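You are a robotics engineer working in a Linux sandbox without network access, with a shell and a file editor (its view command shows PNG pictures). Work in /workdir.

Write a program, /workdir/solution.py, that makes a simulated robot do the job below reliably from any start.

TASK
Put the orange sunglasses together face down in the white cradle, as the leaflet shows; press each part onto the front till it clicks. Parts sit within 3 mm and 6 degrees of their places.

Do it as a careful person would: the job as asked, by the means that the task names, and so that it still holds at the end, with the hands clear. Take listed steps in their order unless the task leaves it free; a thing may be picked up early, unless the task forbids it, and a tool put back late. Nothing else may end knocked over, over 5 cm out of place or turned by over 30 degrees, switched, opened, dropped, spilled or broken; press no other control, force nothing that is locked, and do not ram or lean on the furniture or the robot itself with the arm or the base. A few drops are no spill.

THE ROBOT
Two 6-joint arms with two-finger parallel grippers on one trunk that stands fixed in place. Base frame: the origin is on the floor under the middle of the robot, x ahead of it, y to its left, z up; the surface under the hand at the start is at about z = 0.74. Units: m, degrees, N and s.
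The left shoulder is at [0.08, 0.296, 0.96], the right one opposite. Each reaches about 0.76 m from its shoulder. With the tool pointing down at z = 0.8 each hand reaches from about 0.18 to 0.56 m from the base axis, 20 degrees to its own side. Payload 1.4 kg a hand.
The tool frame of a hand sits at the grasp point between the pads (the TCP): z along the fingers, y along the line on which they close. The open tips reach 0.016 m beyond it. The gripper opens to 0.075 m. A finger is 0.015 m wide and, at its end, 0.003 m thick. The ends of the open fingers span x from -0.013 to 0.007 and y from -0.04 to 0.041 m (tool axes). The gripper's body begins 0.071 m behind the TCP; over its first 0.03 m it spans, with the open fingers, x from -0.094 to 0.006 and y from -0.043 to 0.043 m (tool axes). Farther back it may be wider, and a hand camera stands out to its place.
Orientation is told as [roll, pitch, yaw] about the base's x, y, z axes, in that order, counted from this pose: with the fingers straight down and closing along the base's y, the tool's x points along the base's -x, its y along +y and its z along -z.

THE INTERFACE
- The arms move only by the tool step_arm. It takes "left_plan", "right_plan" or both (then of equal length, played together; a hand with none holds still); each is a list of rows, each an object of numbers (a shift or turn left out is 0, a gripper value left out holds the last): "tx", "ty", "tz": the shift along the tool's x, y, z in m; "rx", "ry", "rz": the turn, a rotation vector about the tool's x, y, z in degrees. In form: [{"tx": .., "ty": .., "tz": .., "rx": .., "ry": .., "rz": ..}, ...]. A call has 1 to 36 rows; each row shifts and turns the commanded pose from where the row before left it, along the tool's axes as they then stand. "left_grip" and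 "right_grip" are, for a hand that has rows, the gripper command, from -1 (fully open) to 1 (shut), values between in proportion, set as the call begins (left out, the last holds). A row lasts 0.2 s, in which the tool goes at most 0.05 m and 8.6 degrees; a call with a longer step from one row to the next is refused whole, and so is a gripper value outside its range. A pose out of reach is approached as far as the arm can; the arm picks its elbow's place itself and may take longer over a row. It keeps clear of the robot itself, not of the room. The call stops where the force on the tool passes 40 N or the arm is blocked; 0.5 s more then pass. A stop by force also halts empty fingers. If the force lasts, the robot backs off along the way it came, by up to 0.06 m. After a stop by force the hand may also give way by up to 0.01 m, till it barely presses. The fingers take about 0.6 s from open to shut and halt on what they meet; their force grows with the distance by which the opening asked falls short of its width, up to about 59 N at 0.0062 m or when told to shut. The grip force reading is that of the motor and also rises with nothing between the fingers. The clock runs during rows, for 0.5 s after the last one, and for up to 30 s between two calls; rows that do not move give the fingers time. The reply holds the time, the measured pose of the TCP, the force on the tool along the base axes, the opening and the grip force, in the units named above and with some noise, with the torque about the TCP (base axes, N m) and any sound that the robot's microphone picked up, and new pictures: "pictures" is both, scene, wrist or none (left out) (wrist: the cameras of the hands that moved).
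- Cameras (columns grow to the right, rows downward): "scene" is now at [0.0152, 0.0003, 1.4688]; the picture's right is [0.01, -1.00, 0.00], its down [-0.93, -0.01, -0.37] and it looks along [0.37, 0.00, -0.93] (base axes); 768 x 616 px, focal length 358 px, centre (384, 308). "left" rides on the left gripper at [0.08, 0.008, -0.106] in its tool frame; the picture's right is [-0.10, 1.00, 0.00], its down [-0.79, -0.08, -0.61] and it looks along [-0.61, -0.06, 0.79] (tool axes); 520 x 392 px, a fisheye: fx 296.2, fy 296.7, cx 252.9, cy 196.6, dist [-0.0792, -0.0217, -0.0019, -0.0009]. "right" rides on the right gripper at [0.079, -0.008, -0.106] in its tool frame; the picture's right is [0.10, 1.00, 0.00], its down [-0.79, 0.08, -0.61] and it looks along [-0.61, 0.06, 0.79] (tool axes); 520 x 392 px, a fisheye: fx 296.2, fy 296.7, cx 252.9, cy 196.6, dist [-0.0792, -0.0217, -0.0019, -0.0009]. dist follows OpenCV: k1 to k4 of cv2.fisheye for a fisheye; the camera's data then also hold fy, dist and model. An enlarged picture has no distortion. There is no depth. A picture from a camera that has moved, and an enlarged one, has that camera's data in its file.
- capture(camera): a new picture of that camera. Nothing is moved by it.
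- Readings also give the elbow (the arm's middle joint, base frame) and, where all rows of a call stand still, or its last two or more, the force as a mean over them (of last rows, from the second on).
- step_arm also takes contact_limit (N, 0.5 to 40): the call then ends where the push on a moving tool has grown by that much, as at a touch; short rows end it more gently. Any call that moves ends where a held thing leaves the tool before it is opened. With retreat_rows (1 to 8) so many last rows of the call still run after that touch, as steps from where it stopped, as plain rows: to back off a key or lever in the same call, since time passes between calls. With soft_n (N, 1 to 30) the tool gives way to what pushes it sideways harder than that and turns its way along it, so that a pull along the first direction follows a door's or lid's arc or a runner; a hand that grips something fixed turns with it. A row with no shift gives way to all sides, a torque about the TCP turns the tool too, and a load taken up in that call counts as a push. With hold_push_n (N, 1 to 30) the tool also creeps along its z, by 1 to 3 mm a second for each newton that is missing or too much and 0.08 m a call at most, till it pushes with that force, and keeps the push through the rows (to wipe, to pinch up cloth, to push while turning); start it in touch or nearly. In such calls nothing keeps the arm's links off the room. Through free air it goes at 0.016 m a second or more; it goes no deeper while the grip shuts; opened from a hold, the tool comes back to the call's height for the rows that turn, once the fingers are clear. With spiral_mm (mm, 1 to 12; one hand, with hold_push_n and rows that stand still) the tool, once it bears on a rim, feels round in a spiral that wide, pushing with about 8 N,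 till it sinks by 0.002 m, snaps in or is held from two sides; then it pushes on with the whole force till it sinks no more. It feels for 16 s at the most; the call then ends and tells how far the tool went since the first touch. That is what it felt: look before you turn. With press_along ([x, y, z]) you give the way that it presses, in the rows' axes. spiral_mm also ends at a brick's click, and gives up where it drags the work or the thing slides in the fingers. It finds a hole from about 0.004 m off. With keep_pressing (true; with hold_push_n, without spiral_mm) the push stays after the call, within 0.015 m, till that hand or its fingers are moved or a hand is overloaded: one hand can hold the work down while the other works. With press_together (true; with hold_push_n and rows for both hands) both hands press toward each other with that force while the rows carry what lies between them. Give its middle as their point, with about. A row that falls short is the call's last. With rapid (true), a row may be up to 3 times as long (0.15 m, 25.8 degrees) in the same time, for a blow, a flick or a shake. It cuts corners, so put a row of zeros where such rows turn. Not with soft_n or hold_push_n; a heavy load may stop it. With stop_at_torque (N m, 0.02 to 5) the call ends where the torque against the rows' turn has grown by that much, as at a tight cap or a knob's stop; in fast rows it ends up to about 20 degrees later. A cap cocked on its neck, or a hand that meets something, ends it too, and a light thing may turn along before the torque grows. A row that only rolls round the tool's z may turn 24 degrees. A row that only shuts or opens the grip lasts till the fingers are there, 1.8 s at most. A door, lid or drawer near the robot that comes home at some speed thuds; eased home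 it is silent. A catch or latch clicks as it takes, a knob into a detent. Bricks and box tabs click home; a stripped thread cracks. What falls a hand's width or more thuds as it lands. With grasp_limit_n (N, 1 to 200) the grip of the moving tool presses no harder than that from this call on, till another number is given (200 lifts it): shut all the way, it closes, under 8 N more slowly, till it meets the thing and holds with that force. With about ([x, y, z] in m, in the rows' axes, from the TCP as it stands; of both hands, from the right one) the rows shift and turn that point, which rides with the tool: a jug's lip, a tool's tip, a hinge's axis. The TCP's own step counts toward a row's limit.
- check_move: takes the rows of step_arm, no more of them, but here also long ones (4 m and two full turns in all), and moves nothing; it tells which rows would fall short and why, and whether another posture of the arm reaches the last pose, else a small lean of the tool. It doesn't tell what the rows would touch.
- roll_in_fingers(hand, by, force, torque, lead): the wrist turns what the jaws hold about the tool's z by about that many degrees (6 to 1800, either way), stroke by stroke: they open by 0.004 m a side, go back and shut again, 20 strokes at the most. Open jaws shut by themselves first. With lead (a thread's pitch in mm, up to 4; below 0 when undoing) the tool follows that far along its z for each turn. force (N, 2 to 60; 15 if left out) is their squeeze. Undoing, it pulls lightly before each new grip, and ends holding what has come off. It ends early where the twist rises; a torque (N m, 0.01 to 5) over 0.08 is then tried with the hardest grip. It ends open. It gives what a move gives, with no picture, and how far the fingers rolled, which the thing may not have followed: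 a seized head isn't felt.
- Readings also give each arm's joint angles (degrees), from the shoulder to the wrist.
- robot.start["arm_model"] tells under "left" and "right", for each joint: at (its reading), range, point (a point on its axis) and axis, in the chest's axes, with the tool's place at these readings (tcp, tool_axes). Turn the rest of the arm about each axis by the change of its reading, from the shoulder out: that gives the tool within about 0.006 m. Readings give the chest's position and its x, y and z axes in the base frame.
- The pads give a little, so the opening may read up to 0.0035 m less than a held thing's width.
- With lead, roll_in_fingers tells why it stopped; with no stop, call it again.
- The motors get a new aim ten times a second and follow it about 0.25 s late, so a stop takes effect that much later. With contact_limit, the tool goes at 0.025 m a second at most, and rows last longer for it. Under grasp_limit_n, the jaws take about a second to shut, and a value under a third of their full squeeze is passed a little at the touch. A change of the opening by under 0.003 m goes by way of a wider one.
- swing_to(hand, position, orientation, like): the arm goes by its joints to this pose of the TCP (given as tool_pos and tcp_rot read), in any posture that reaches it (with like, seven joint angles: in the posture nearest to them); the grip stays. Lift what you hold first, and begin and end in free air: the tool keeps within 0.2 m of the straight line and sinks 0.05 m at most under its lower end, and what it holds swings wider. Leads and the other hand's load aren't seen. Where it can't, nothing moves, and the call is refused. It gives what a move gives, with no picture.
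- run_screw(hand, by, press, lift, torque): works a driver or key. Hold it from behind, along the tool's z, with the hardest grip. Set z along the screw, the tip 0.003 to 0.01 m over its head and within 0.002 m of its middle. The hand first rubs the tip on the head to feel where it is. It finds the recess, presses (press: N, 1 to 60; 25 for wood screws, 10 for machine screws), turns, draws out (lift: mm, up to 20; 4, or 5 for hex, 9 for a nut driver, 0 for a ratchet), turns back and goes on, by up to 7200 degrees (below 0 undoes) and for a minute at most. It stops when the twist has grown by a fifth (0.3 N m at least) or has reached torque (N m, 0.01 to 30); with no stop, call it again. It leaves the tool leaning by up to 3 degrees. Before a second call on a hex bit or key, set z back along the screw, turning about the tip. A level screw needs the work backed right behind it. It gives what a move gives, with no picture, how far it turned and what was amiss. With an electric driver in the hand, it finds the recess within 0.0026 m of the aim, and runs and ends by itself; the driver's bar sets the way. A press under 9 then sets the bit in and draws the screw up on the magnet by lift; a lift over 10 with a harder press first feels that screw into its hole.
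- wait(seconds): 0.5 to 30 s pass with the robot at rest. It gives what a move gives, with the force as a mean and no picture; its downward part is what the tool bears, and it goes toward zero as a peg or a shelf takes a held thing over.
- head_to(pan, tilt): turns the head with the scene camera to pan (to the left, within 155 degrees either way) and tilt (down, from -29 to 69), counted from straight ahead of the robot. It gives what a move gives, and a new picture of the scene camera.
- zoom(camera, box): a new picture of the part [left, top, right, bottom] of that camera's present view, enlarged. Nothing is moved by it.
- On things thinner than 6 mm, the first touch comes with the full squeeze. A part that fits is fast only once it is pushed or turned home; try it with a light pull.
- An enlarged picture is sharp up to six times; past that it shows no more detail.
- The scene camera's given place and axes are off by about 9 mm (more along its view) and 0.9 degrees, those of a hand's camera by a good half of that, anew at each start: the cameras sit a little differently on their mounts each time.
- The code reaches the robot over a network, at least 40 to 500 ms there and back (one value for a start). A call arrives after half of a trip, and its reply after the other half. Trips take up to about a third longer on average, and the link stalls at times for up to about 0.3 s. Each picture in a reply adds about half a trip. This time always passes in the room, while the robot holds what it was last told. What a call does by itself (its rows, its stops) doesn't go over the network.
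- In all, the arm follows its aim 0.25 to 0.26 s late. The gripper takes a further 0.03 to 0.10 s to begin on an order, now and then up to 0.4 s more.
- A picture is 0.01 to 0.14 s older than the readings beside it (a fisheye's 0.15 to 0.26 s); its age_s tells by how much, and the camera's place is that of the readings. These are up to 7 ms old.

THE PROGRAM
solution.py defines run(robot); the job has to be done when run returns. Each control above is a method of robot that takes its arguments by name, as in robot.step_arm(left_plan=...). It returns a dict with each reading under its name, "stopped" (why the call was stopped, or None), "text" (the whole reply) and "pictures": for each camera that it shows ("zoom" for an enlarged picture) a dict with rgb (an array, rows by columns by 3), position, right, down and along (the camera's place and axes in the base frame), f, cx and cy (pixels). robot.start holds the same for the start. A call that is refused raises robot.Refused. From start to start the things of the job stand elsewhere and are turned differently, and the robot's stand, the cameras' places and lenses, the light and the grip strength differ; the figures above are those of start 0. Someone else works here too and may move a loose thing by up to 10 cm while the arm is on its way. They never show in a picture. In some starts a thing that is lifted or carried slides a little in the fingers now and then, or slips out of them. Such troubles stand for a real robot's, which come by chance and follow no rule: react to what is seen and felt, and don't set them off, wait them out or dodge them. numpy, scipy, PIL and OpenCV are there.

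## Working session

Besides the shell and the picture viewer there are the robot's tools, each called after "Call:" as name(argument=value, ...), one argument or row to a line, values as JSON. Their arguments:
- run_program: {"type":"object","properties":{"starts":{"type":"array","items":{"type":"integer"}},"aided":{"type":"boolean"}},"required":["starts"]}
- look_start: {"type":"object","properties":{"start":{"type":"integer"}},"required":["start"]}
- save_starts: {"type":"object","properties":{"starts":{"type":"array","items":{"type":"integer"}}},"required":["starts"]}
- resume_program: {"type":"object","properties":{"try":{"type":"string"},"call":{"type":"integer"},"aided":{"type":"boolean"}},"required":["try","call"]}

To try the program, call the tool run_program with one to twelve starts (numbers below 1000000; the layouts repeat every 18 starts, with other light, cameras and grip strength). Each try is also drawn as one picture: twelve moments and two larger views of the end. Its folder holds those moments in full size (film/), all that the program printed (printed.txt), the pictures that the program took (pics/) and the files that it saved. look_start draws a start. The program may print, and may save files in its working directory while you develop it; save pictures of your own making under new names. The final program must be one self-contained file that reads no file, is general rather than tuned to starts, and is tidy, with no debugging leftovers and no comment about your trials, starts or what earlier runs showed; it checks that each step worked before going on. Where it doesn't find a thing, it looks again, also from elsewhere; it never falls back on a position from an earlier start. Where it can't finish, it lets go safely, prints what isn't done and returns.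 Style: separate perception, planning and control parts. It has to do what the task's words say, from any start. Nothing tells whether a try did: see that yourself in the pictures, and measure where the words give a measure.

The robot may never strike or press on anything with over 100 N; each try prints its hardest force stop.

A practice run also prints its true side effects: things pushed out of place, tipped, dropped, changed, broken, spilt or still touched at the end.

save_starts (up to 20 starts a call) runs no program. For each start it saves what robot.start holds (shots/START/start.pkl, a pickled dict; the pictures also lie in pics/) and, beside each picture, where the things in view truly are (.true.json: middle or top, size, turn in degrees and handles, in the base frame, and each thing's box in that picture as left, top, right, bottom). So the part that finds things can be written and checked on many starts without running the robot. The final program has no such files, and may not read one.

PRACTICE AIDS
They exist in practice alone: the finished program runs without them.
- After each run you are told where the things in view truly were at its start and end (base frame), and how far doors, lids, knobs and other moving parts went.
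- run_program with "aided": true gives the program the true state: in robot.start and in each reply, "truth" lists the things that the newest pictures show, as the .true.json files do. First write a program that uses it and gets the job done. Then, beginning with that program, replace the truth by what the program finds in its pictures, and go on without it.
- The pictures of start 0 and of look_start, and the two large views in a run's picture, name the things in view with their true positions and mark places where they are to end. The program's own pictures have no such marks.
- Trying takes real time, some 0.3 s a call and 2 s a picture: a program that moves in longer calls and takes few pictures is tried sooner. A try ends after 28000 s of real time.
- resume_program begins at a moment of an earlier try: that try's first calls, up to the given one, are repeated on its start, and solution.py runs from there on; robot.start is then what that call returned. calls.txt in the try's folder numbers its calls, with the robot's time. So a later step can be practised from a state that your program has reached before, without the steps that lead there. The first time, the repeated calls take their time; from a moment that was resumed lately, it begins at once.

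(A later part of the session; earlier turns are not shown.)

View /workdir/pics/t1.png

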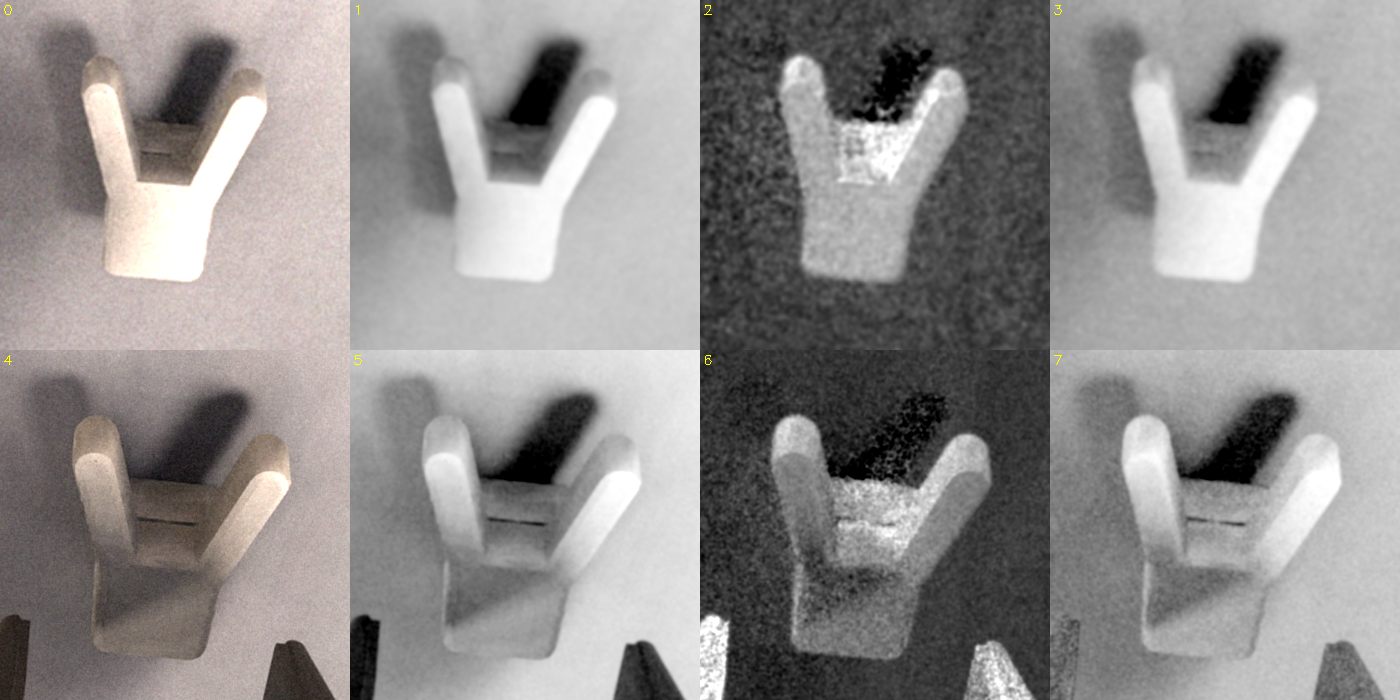

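```bash
cd /workdir; ls; ls src dev runs; wc -l src/* dev/*; cat build.sh
```

```text
__pycache__
build.sh
dev
pics
runs
shots
solution.py
src
start0
tile.py
dev:
an1.py
an2.py
an3.py
an4.py
an5.py
bar.pkl
base0.py
col.py
cradle.pkl
cradles.pkl
exp1.py
exp2.py
fit2.py
fit3.py
fit4.py
fit_front.py
fits.py
front.pkl
hook.py
lens.pkl
lib.py
models.py
pad.pkl
reach.py
reach2.py
rect.py
sheet.py
t2.py
t_scene.py
temple.pkl

runs:
002_start1
003_start0
004_start0
005_start0
006_start0
007_start0
008_start0
009_start0
009_start1
009_start10
009_start11
009_start2
009_start3
009_start4
009_start5
009_start6
009_start7
009_start8
009_start9
010_start0
011_start0
012_start0

src:
00_head.py
10_shapes.py
15_things.py
20_track.py
30_scene.py
35_eye.py
40_chain.py
45_plan.py
50_hand.py
    70 src/00_head.py
   122 src/10_shapes.py
    83 src/15_things.py
   193 src/20_track.py
   131 src/30_scene.py
    71 src/35_eye.py
    84 src/40_chain.py
   160 src/45_plan.py
   116 src/50_hand.py
    12 dev/an1.py
     7 dev/an2.py
    22 dev/an3.py
    14 dev/an4.py
    14 dev/an5.py
     1 dev/bar.pkl
    79 dev/base0.py
    12 dev/col.py
     2 dev/cradle.pkl
     5 dev/cradles.pkl
    63 dev/exp1.py
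    94 dev/exp2.py
    23 dev/fit2.py
    31 dev/fit3.py
    21 dev/fit4.py
    14 dev/fit_front.py
    12 dev/fits.py
     3 dev/front.pkl
    53 dev/hook.py
     1 dev/lens.pkl
    20 dev/lib.py
   100 dev/models.py
     0 dev/pad.pkl
    29 dev/reach.py
    29 dev/reach2.py
    19 dev/rect.py
    14 dev/sheet.py
     8 dev/t2.py
    15 dev/t_scene.py
     1 dev/temple.pkl
  1748 total
#!/bin/bash
# usage: build.sh [experiment.py] | build.sh final
cd /workdir
if [ "$1" = final ]; then cat src/*.py > solution.py
elif [ -n "$1" ]; then cat src/[0-8]*.py "$1" dev/hook.py > solution.py
else cat src/*.py dev/hook.py > solution.py; fi
python3 -m py_compile solution.py && wc -l solution.py
```

```bash
cd /workdir; cat src/00_head.py src/10_shapes.py src/15_things.py
```

```text
"""Assembles the orange sunglasses in the white cradle, in the order of the leaflet."""

import cv2
import numpy as np
from scipy.spatial.transform import Rotation

MM = 0.001
UP = np.array([0.0, 0.0, 1.0])


# ======================================================================================
# Geometry: poses are 4 x 4 matrices, lengths metres, angles degrees
# ======================================================================================

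def pose(rotation=None, position=(0, 0, 0)):
    matrix = np.eye(4)
    if rotation is not None:
        matrix[:3, :3] = rotation
    matrix[:3, 3] = position
    return matrix


def shift(x=0.0, y=0.0, z=0.0):
    return pose(None, (x, y, z))


def turn(axis, degrees):
    return pose(Rotation.from_euler(axis, degrees, degrees=True).as_matrix())


def inverse(matrix):
    return pose(matrix[:3, :3].T, -matrix[:3, :3].T @ matrix[:3, 3])


def apply(matrix, points):
    return np.asarray(points) @ matrix[:3, :3].T + matrix[:3, 3]


def rotation_vector(matrix):
    return Rotation.from_matrix(matrix[:3, :3]).as_rotvec()


def angle_of(matrix):
    return np.degrees(np.linalg.norm(rotation_vector(matrix)))


def yaw_of(matrix):
    return np.degrees(np.arctan2(matrix[1, 0], matrix[0, 0]))


def tilt_of(matrix):
    return np.degrees(np.arccos(np.clip(matrix[2, 2], -1, 1)))


def to_twist(matrix):
    """The six numbers of a small motion: shift (m) and rotation vector (radians)."""
    return np.r_[matrix[:3, 3], rotation_vector(matrix)]


def from_twist(twist):
    return pose(Rotation.from_rotvec(twist[3:]).as_matrix(), twist[:3])


def unit(vectors):
    return vectors / np.maximum(np.linalg.norm(vectors, axis=-1, keepdims=True), 1e-12)


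def wrap(degrees, period=360.0):
    return (degrees + period / 2) % period - period / 2


# ======================================================================================
# Perception: shapes of the things (outlines in millimetres, counter-clockwise)
# ======================================================================================

def oval(half_x, half_y, power, x=0.0, y=0.0, count=40):
    """A superellipse."""
    angle = np.arange(count) * 2 * np.pi / count
    cos, sin = np.cos(angle), np.sin(angle)
    return np.c_[x + half_x * np.sign(cos) * np.abs(cos) ** (2 / power),
                 y + half_y * np.sign(sin) * np.abs(sin) ** (2 / power)]


def grown(outline, by):
    """A smooth outline moved outward by a distance."""
    along = unit(np.roll(outline, -1, 0) - np.roll(outline, 1, 0))
    return outline + by * along[:, ::-1] * [1, -1]


def arc(x, y, radius, start, end, count=5):
    angle = np.radians(np.linspace(start, end, count))
    return np.c_[x + radius * np.cos(angle), y + radius * np.sin(angle)]


def box(half_x, half_y, radius=0.0, x=0.0, y=0.0):
    corners = [arc(x + sx * (half_x - radius), y + sy * (half_y - radius), radius,
                   90 * i, 90 * i + 90, 5 if radius else 1)
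               for i, (sx, sy) in enumerate([(1, 1), (-1, 1), (-1, -1), (1, -1)])]
    return np.vstack(corners)


def mirrored(half):
    """A whole outline from its right half, given from the bottom to the top."""
    return np.vstack([half, half[::-1] * [-1, 1]])


class Prism:
    """An outline, with or without holes, drawn out from one height to another."""

    def __init__(self, outline, low, high, holes=(), top=None, place=np.eye(4)):
        def ring(flat, height):
            return apply(place, np.c_[flat, np.full(len(flat), height)] * MM)

        self.axis = place[:3, 2]
        self.rings = [(ring(outline, low), ring(outline if top is None else top, high))]
        self.rings += [(ring(hole[::-1], low), ring(hole[::-1], high)) for hole in holes]

    def edges(self):
        """Yields the starts and ends of edges and the normals of the two faces at each."""
        for low, high in self.rings:
            next_low, next_high = np.roll(low, -1, 0), np.roll(high, -1, 0)
            wall = unit(np.cross(next_low - low, high - low))
            lid = np.tile(self.axis, (len(low), 1))
            yield high, next_high, wall, lid
            yield low, next_low, wall, -lid
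            yield low, high, wall, np.roll(wall, 1, 0)


class Shape:
    """A solid made of prisms, with points strewn along its edges.

    Its contour is the silhouette or, with lids_only, the rim of its top faces. Of a thing that
    is sunk into another, only the edges above a height count.
    """

    def __init__(self, prisms, tone, bevel=0.0, spacing=1.0, lids_only=False, above=-1.0, counts=None):
        self.prisms, self.tone, self.lids_only = prisms, tone, lids_only
        self.bevel = bevel * MM
        groups = [edge for prism in prisms
                  for i, edge in enumerate(prism.edges()) if i % 3 == 0 or not lids_only]
        start, end, first, second = (np.vstack(column) for column in zip(*groups))
        length = np.linalg.norm(end - start, axis=1)
        self.counts = np.maximum(1, np.round(length / (spacing * MM))).astype(int) if counts is None else counts
        index = np.repeat(np.arange(len(start)), self.counts)
        part = np.concatenate([(np.arange(n) + 0.5) / n for n in self.counts])[:, None]
        self.first, self.second = first[index], second[index]
        self.tangents = unit(end - start)[index]
        inward = (self.first + self.second) / (1.001 + np.sum(self.first * self.second, 1))[:, None]
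        self.points = start[index] * (1 - part) + end[index] * part - self.bevel * inward
        self.exposed = self.points[:, 2] > above * MM
        self.middle = (self.points.min(0) + self.points.max(0)) / 2

    def draw(self, view, place, mask=None):
        """Fills the shape's silhouette into a mask; place is its pose in the camera's frame."""
        mask = np.zeros(view.size[::-1], np.uint8) if mask is None else mask
        for prism in self.prisms:
            rings = [[np.round(np.clip(view.project(apply(place, ring)), -9e3, 9e3) * 8).astype(np.int32)
                      for ring in pair] for pair in prism.rings]
            for level in (1,) if self.lids_only else (0, 1):
                cv2.fillPoly(mask, [pair[level] for pair in rings], 1, shift=3)
            if not self.lids_only:
                for low, high in rings:
                    for wall in np.stack([low, np.roll(low, -1, 0), np.roll(high, -1, 0), high], 1):
                        cv2.fillConvexPoly(mask, wall, 1, shift=3)
        return mask

    def contour_points(self, place, chosen):
        """The chosen edge points in the camera's frame, with the contour's outward normals."""
        points = apply(place, self.points[chosen])
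        outward = (self.first if self.lids_only else self.first + self.second)[chosen] @ place[:3, :3].T
        normals = unit(np.cross(self.tangents[chosen] @ place[:3, :3].T, points))
        normals *= np.sign(np.sum(normals * outward, 1))[:, None]
        return points + self.bevel * normals, normals

    def contour(self, view, place, hidden=None):
        """Indices of the edge points that lie on the contour and in sight."""
        if self.lids_only:
            chosen = np.arange(len(self.points))
        else:
            sight = self.points - inverse(place)[:3, 3]
            grazed = np.sum(self.first * sight, 1) * np.sum(self.second * sight, 1) < 0
            chosen = np.flatnonzero(grazed & self.exposed)
        points, normals = self.contour_points(place, chosen)
        pixels, across = view.project_edges(points, normals)
        inside = view.contains(pixels, 4) & (points[:, 2] > 0.02)
        chosen, pixels, across = chosen[inside], pixels[inside], across[inside]
        reach = 2.2 + 0.5 * self.bevel * view.focal / points[inside, 2:]
        clear = view.lookup(self.draw(view, place), pixels + across * reach) == 0
        if hidden is not None:
            clear &= view.lookup(hidden, pixels) == 0
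        return chosen[clear]



TABLE_Z = 0.74
SIDES = (1, -1)
LENS_X, WALL_Z, LEDGE_Z, FACE_Z, SOCKET_Z, TANG = 34.5, 2.0, 3.1, 5.1, 14.2, 9.0
LEAFLET_WIDTH, LEAFLET_DEPTH, LEAFLET_HEIGHT = 0.42, 0.193, 0.265


def front_outline(margin=0.0):
    """The outline of the front; its origin lies between the lenses, its y points to the brow."""
    rim = oval(30.75 + margin, 25.36 + margin, 2.6, LENS_X)
    end = [[64.9 + margin, 7.1 - margin], [73.5 + margin, 7.1 - margin],
           [73.5 + margin, 23 + margin], [66 + margin, 23 + margin]]
    return mirrored(np.vstack([[[3.5 - margin, 2.1 - margin]], rim[20:], rim[:1], end,
                               arc(59, 24.15, 7 + margin, 0, 90)]))


def front_shape(empty_rims=SIDES, above=-1.0):
    """The front, with holes in the rims that have no lens."""
    prisms = [Prism(front_outline(), 0, FACE_Z, [oval(26.4, 20.9, 2.8, side * LENS_X) for side in empty_rims])]
    for side in empty_rims:
        prisms.append(Prism(oval(27, 21.5, 2.8, side * LENS_X), 0, LEDGE_Z, [oval(24, 18.5, 2.9, side * LENS_X)]))
    for side in SIDES:
        prisms.append(Prism(box(6.05, 7.95, 0, side * 67.45, 15.05), 0, SOCKET_Z))
        prisms.append(Prism(oval(1.8, 1.8, 2, side * 22, 26, 12), FACE_Z, 11))
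    return Shape(prisms, "orange", 0.7, above=above)


def cradle_shape():
    """The two walls of the cradle, in the frame of the front that lies in it."""
    slot, near, far = 18.1, -39.8, 46.0
    pocket = front_outline(1.09)
    pocket = pocket[:len(pocket) // 2]
    pocket = pocket[pocket[:, 0] > slot + 1]
    wall = np.vstack([[[slot, near]], arc(80, near + 7.9, 7.9, -90, 0), arc(80, far - 7.9, 7.9, 0, 90),
                      [[slot, far], [slot, pocket[-1, 1]]], pocket[::-1], [[slot, -23.0]]])
    return Shape([Prism(wall, 0, WALL_Z), Prism(wall[::-1] * [-1, 1], 0, WALL_Z)], "white", lids_only=True)


def pad_shape():
    top = mirrored(np.vstack([[[3.2, -7.45]], arc(8.73, -18.38, 2.06, -163, 17, 7), [[6.45, -4]],
                              arc(4.55, 5.6, 1.9, 0, 90)]))
    return Shape([Prism(top, 7, 13), Prism(box(6.45, 7.5, 1.9), 0, 7)], "white", 0.5, 0.6)


def temple_shape():
    """A temple on end; its origin lies on the shoulder above the tang, its hook points to -y."""
    outline = np.array([[5.7, 0], [3.26, 92.4], [-17.1, 129.6], [-24.1, 125.7], [-3.26, 90.7], [-5.7, 0]])
    on_edge = pose([[0, 0, 1], [1, 0, 0], [0, 1, 0]])
    return Shape([Prism(outline, -2.33, 2.33, place=on_edge)], "orange", 0.3)


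def finger_shape(opening, whole=False):
    """The fingertips in the tool's frame or, if whole, all of the gripper that its camera sees."""
    levels = [(-30, 1.37, 15.29), (-11.18, 0.21, 7.71), (16, 0, 2.85)]  # height, inner and outer face
    prisms = []
    if whole:
        levels.insert(0, (-58, 1.4, 30))
        prisms.append(Prism(box(53, 70, 0, -41), -100, -54))
    for side in SIDES:
        def section(z, inner, outer):
            far, inner, outer = -4.07 - 0.94 * (16 - z), opening / 2 / MM + inner, opening / 2 / MM + outer
            return np.array([[far, inner], [7, inner], [7, outer], [far, outer]])[::side] * [1, side]

        prisms += [Prism(section(*low), low[0], high[0], top=section(*high))
                   for low, high in zip(levels, levels[1:])]
    return Shape(prisms, "black", 0.1, 0.7)


class Kind:
    """A sort of thing: its shape, the heights above the table at which it rests, and its symmetry."""

    def __init__(self, name, shape, rests, period=360):
        self.name, self.shape, self.period = name, shape, period
        self.rests = [TABLE_Z + rest * MM for rest in rests]


CRADLE = Kind("cradle", cradle_shape(), [22])
FRONT = Kind("front", front_shape(), [24, 0])
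LENS = Kind("lens", Shape([Prism(oval(26, 20.5, 2.8), 0, 4)], "green", 0.7), [24, 0], 180)
PAD = Kind("nose pad", pad_shape(), [0])
BAR = Kind("brow bar", Shape([Prism(box(42.5, 4.5, 4.4), 0, 12)], "black", 0.7), [0], 180)
TEMPLE = Kind("temple", temple_shape(), [20])
```

```bash
cd /workdir; cat src/20_track.py src/30_scene.py
```

```text
# ======================================================================================
# Perception: pictures, and fitting a shape to them
# ======================================================================================

TONES = {  # each is high on a thing of that colour and low around it
    "orange": lambda r, g, b: (r - b) / (r + b + 20),
    "green": lambda r, g, b: 1.5 * (g - r) / (g + r + 20),
    "black": lambda r, g, b: -0.5 * np.log(r + g + b + 25),
    "white": lambda r, g, b: 0.8 * np.log(g + 2 * b + 40),
}
EDGE_WEIGHT = 0.3  # neighbouring edge points err together, so each counts for less than one


class View:
    """A picture with its camera's data."""

    def __init__(self, picture):
        self.rgb = np.asarray(picture["rgb"], np.float32)
        self.size = self.rgb.shape[1::-1]
        axes = np.array([picture["right"], picture["down"], picture["along"]]).T
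        self.camera = pose(Rotation.from_matrix(axes).as_matrix(), picture["position"])
        self.focal = picture["f"]
        self.scale = np.array([picture["f"], picture.get("fy", picture["f"])])
        self.centre = np.array([picture["cx"], picture["cy"]]) - 0.5
        self.fisheye = picture.get("dist") if picture.get("model") == "fisheye" else None
        self._tones = {}

    def tone(self, name):
        if name not in self._tones:
            smooth = cv2.GaussianBlur(self.rgb, (0, 0), 0.7)
            self._tones[name] = TONES[name](*cv2.split(smooth)).astype(np.float32)
        return self._tones[name]

    def project(self, points):
        """Pixels of points that are given in the camera's frame."""
        if self.fisheye is None:
            return self.centre + self.scale * points[..., :2] / np.maximum(points[..., 2:], 0.005)
        radius = np.linalg.norm(points[..., :2], axis=-1, keepdims=True)
        angle = np.minimum(np.arctan2(radius, points[..., 2:]), 1.3)
        bent = angle * np.polyval(np.r_[self.fisheye[::-1], 1], angle ** 2)
        return self.centre + self.scale * points[..., :2] * bent / np.maximum(radius, 1e-9)

    def project_edges(self, points, normals):
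        """Pixels of contour points, and the directions across the contour there."""
        pixels = self.project(points)
        along = unit(self.project(points + 1e-4 * np.cross(normals, unit(points))) - pixels)
        across = along[:, ::-1] * [1, -1]
        outward = self.project(points + 1e-4 * normals) - pixels
        return pixels, across * np.sign(np.sum(across * outward, 1))[:, None]

    def ray(self, pixel):
        """The direction, in the camera's frame, in which a pixel looks."""
        flat = (np.asarray(pixel, float) - self.centre) / self.scale
        if self.fisheye is None:
            return unit(np.r_[flat, 1.0])
        angles = np.linspace(0, 1.3, 131)
        bent = angles * np.polyval(np.r_[self.fisheye[::-1], 1], angles ** 2)
        angle = np.interp(np.linalg.norm(flat), bent, angles)
        return np.r_[unit(flat) * np.sin(angle), np.cos(angle)]

    def on_plane(self, pixels, height):
        """Where the rays through pixels meet a level plane, in the base frame."""
        rays = np.array([self.ray(pixel) for pixel in np.reshape(pixels, (-1, 2))]) @ self.camera[:3, :3].T
        return self.camera[:3, 3] + rays * (height - self.camera[2, 3]) / np.minimum(rays[:, 2:], -0.05)

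    def box_around(self, points, margin, least):
        """A square part of the picture that holds points of the camera's frame."""
        pixels = np.clip(self.project(points), 0, self.size)
        low, high = pixels.min(0), pixels.max(0)
        half = max((high - low).max() / 2 + margin * self.focal / np.linalg.norm(points.mean(0)), least / 2)
        half = min(half, min(self.size) / 2)
        middle = np.clip((low + high) / 2, half, np.array(self.size) - half)
        return [float(value) for value in np.r_[middle - half, middle + half]]

    def contains(self, pixels, margin=0):
        return np.all((pixels >= margin) & (pixels <= np.array(self.size) - 1 - margin), axis=-1)

    def lookup(self, image, pixels):
        column, row = np.clip(np.round(pixels), 0, np.array(self.size) - 1).astype(int).T
        return image[row, column]


def profiles(image, pixels, across, reach):
    """The image along short lines that cross a contour from within."""
    steps = np.arange(-reach, reach + 1, dtype=np.float32)[None, :, None]
    total = 0
    for side in (-1.2, 0.0, 1.2):
        grid = ((pixels + side * across[:, ::-1] * [1, -1])[:, None] + steps * across[:, None]).astype(np.float32)
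        total = total + cv2.remap(image, grid, None, cv2.INTER_LINEAR, borderMode=cv2.BORDER_REPLICATE)
    return total / 3


def find_edges(view, tone, pixels, across, reach):
    """How far outward of each contour point the picture's edge lies, and how strong it is."""
    line = profiles(view.tone(tone), pixels, across, reach + 2)
    drop = line[:, :-2] - line[:, 2:]
    steps = np.arange(-reach, reach + 1)
    peaks = np.where((drop[:, 1:-1] >= drop[:, :-2]) & (drop[:, 1:-1] >= drop[:, 2:]), drop[:, 1:-1], 0)
    best = np.argmax(peaks * np.exp(-0.5 * (steps / reach) ** 2), 1)
    strength = np.maximum(peaks[np.arange(len(best)), best], 0)
    offset = steps[best].astype(float)
    colours = profiles(view.rgb, pixels + across * offset[:, None], across, 3)
    contrast = colours[:, :2].mean(1) - colours[:, -2:].mean(1)
    slope = np.maximum(np.einsum("nsc,nc->ns", colours[:, :-1] - colours[:, 1:], contrast), 0) ** 2
    offset += slope @ np.arange(-2.5, 3) / np.maximum(slope.sum(1), 1e-6)
    return offset, strength


class Fit:
    """A shape's pose in a camera's frame, with how well the pictures bear it out."""

    def __init__(self, place, support, count, information):
        self.place, self.support, self.count, self.information = place, support, count, information


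def match_contour(shape, view, place, hidden, reach):
    """Edge offsets (pixels), their weights and their derivatives by a motion of the shape."""
    chosen = shape.contour(view, place, hidden)
    if len(chosen) == 0:
        return np.zeros(0), np.zeros(0), np.zeros((0, 6))
    points, normals = shape.contour_points(place, chosen)
    pixels, across = view.project_edges(points, normals)
    offset, strength = find_edges(view, shape.tone, pixels, across, reach)
    gain = np.sum((view.project(points + 1e-4 * normals) - pixels) * across, 1) / 1e-4
    local = normals @ place[:3, :3]
    slopes = np.c_[local, np.cross(shape.points[chosen], local)] * gain[:, None]
    return offset, np.clip(strength / 0.12, 0, 1) * (strength > 0.025), slopes


def refine(sights, place, prior, slack, reaches=(8, 5, 3, 3, 2)):
    """Moves a thing till its contour lies on the edges in pictures that were taken from one spot.

    Each sight is a shape, a view and a mask of what is hidden in it. The pose is drawn toward
    prior within slack: three lengths and three angles (radians) in the thing's frame.
    """
    pull = np.diag(np.array(slack) ** -2.0)
    for reach in reaches:
        matches = [match_contour(shape, view, place, hidden, reach) for shape, view, hidden in sights]
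        offset, trust, slopes = (np.concatenate(column) for column in zip(*matches))
        drift, step = to_twist(inverse(place) @ prior), np.zeros(6)
        for width in (reach, reach / 2, reach / 3, reach / 4):
            weight = EDGE_WEIGHT * trust / (1 + ((offset - slopes @ step) / width) ** 2) ** 2 / max(1, reach / 3)
            information = slopes.T @ (slopes * weight[:, None])
            step = np.linalg.solve(information + pull, slopes.T @ (weight * offset) + pull @ drift)
        place = place @ from_twist(step)
    agreeing = (np.abs(offset - slopes @ step) < 1.3) & (trust > 0)
    return Fit(place, agreeing.sum() / max(len(offset), 1), int(agreeing.sum()), information)


def turned_about_middle(shape, yaw):
    return shift(*shape.middle) @ turn("z", yaw) @ shift(*-shape.middle)


def search(shape, view, place, span, yaws=(0,), hidden=None, keep=1):
    """The best poses when the shape slides over the picture by up to span pixels and turns."""
    shrink = max(1.0, span / 30)
    tone = view.tone(shape.tone)
    tone = cv2.resize(cv2.GaussianBlur(tone, (0, 0), 0.6 * shrink), None, fx=1 / shrink, fy=1 / shrink,
                      interpolation=cv2.INTER_AREA)
    slope = np.dstack(np.gradient(tone)[::-1])
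    slope /= np.linalg.norm(slope, axis=2, keepdims=True) + 0.04
    cells = int(np.ceil(span / shrink))
    slope = np.pad(slope, ((cells + 1, cells + 1), (cells + 1, cells + 1), (0, 0)))
    found = []
    for yaw in yaws:
        turned = place @ turned_about_middle(shape, yaw)
        chosen = shape.contour(view, turned, hidden)
        chosen = chosen[::max(1, len(chosen) // 120)]
        if len(chosen) < 8:
            continue
        pixels, across = view.project_edges(*shape.contour_points(turned, chosen))
        corners = np.round((pixels + 0.5) / shrink + 0.5).astype(int)
        score = -sum(slope[row:row + 2 * cells + 1, column:column + 2 * cells + 1] @ normal
                     for (column, row), normal in zip(corners, across.astype(np.float32))) / len(chosen)
        moved = (np.array(np.unravel_index(np.argmax(score), score.shape))[::-1] - cells) * shrink
        middle = apply(turned, shape.middle)
        swing = np.cross(unit(middle), view.ray(view.project(middle) + moved))
        found.append((score.max(), from_twist(np.r_[0, 0, 0, swing]) @ turned))
    return [candidate for _, candidate in sorted(found, key=lambda item: -item[0])[:keep]]



def acquire(sights, place, span, yaws, slack, keep=3):
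    """The best fit within span (metres) of a pose, at any of these turns about its z."""
    shape, view, hidden = sights[0]
    pixels = span * view.focal / np.linalg.norm(apply(place, shape.middle))
    fits = []
    for candidate in search(shape, view, place, pixels, yaws, hidden, keep):
        turned = place @ turn("z", yaw_of(inverse(place) @ candidate))
        prior = shift(*apply(candidate, shape.middle)) @ pose(turned[:3, :3]) @ shift(*-shape.middle)
        fits.append(refine(sights, prior, prior, slack, (16, 12, 8, 5, 3, 3, 2)))
    return max(fits, key=lambda fit: fit.support * fit.count, default=Fit(place, 0.0, 0, np.zeros((6, 6))))

# ======================================================================================
# Perception: finding the things with the scene camera
# ======================================================================================

WORK_AREA = np.array([[0.08, -0.62], [0.85, 0.58]])


def colour_masks(view):
    """Masks of each tone, from strict to lenient, with the table's colour taken as grey."""
    grid = np.stack(np.meshgrid(np.linspace(0.3, 0.5, 15), np.linspace(-0.3, 0.3, 30), TABLE_Z), -1)
    table = np.median(view.lookup(view.rgb, view.project(apply(inverse(view.camera), grid.reshape(-1, 3)))), 0)
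    red, green, blue = cv2.split((cv2.GaussianBlur(view.rgb, (0, 0), 0.6) / table).astype(np.float32))
    light = (red + green + blue) / 3
    around = cv2.medianBlur(np.clip(light * 100, 1, 255).astype(np.uint8), 61) / 100
    warmth = (red - blue) / (red + blue + 0.1)
    greenness = (green - red) / (green + red + 0.1)
    return {"orange": [warmth > level for level in (0.5, 0.35, 0.2, 0.1)],
            "green": [greenness > level for level in (0.25, 0.12)],
            "black": [(light < level * around) & (greenness < 0.12) & (warmth < 0.2) for level in (0.45, 0.65)],
            "white": [(light > level * around) & (warmth < 0.15) for level in (1.2, 1.12, 1.06)],
            "paper": [(light > 0.9) & (warmth < 0.15) & (cv2.GaussianBlur(warmth, (0, 0), 1.5) > level)
                      for level in (0.025, 0.015, 0.035)]}


def hulls(mask, least_area):
    outlines = cv2.findContours(mask.astype(np.uint8), cv2.RETR_EXTERNAL, cv2.CHAIN_APPROX_SIMPLE)[0]
    found = [cv2.convexHull(outline) for outline in outlines]
    return sorted((hull for hull in found if cv2.contourArea(hull) >= least_area), key=cv2.contourArea)[::-1]


def extent(points):
    """The middle, the length and width, and the heading of the least rectangle round points."""
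    middle, size, heading = cv2.minAreaRect(np.float32(points[:, :2] / MM))
    return np.array(middle) * MM, np.sort(size)[::-1] * MM, heading + 90 * (size[1] > size[0])


def in_work_area(point):
    return bool(np.all((point[:2] > WORK_AREA[0]) & (point[:2] < WORK_AREA[1])))


def find_leaflet(view, masks):
    """The pose of the leaflet's foot, with y pointing behind it, and its outline in the picture."""
    for mask in masks["paper"]:
        for hull in hulls(cv2.morphologyEx(mask.astype(np.uint8), cv2.MORPH_OPEN, np.ones((5, 5))), 4000):
            corners = view.on_plane(cv2.approxPolyDP(hull, 0.03 * cv2.arcLength(hull, True), True), TABLE_Z)
            near = corners[np.argsort(corners[:, 0])[:2]]
            left, right = near[np.argsort(-near[:, 1])]
            if abs(np.linalg.norm(right - left) - LEAFLET_WIDTH) < 0.04 and in_work_area((left + right) / 2):
                heading = np.degrees(np.arctan2(*(right - left)[1::-1]))
                return shift(*(left + right) / 2) @ turn("z", heading), hull
    return None, None


def size_seen(view, kind, place, height):
    """The length and width of a thing's outline when that is cast on a level plane."""
    pixels = view.project(apply(inverse(view.camera) @ place, kind.shape.points[::4]))
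    return extent(view.on_plane(cv2.convexHull(np.float32(pixels)), height))[1]


def candidates(view, masks, kind, height):
    """Level poses at which a blob has about this kind's colour and size, the likeliest first."""
    middle_z = height + kind.shape.middle[2]
    rated = []
    for mask in masks[kind.shape.tone]:
        for hull in hulls(mask, 8):
            middle, size, heading = extent(view.on_plane(hull, middle_z))
            place = shift(*middle, middle_z) @ turn("z", heading) @ shift(*-kind.shape.middle)
            if in_work_area(middle):
                misfit = [np.abs(np.log((size + 0.012) / (size_seen(view, kind, option, middle_z) + 0.01)))
                          for option in (place, place @ turned_about_middle(kind.shape, 90))]
                rated.append((np.min(misfit @ np.array([1.5, 1.0])), place))
    return [place for misfit, place in sorted(rated, key=lambda item: item[0]) if misfit < 0.9]


def middle_of(kind, place):
    return apply(place, kind.shape.middle)


class Scene:
    """What the head's camera sees of the table."""

    def __init__(self, robot):
        self.robot = robot
        self.view = self.masks = self.leaflet = self.leaflet_outline = None

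    def look(self, pan=0.0, tilt=57.0):
        self.view = View(self.robot.head_to(pan=pan, tilt=tilt)["pictures"]["scene"])
        self.masks = colour_masks(self.view)
        leaflet, self.leaflet_outline = find_leaflet(self.view, self.masks)
        self.leaflet = self.leaflet if leaflet is None else leaflet

    def printed(self, point):
        """Whether what seems to be at a point is a picture on the leaflet."""
        if self.leaflet_outline is None:
            return False
        pixel = self.view.project(apply(inverse(self.view.camera), point))
        _, behind, above = apply(inverse(self.leaflet), point)
        return (cv2.pointPolygonTest(self.leaflet_outline, tuple(map(float, pixel)), False) > 0
                and behind > above * LEAFLET_DEPTH / 2 / LEAFLET_HEIGHT - 0.01)

    def enlarge(self, points, margin):
        box = self.view.box_around(apply(inverse(self.view.camera), points), margin, 104)
        return View(self.robot.zoom(camera="scene", box=box)["pictures"]["zoom"])

    def confirm(self, kind, guess):
        """The pose of a thing near a guess, by an enlarged picture, or None."""
        view = self.enlarge(apply(guess, kind.shape.points), 0.03)
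        fit = acquire([(kind.shape, view, None)], inverse(view.camera) @ guess, 0.025,
                      np.arange(0, kind.period, 7.5), (0.03, 0.03, 0.02, 0.015, 0.015, 0.3))
        if fit.support < 0.6:
            return None
        seen = view.camera @ fit.place
        height = min(kind.rests, key=lambda rest: abs(rest - seen[2, 3]) + 0.008 * (rest != kind.rests[0]))
        middle = view.on_plane(view.project(middle_of(kind, fit.place)), height + kind.shape.middle[2])[0]
        return shift(*middle) @ turn("z", yaw_of(seen)) @ shift(*-kind.shape.middle)

    def find(self, kind, count=1, ignore=lambda point: False):
        """The poses of up to so many things of a kind."""
        found, tried = [], []
        for guess in candidates(self.view, self.masks, kind, kind.rests[0]):
            middle = middle_of(kind, guess)
            if len(found) == count or len(tried) >= count + 4:
                break
            if self.printed(middle) or ignore(middle) or any(np.linalg.norm(middle - at) < 0.02 for at in tried):
                continue
            tried.append(middle)
            place = self.confirm(kind, guess)
            if place is not None and all(np.linalg.norm(place[:3, 3] - at[:3, 3]) > 0.02 for at in found):
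                found.append(place)
        return found
```

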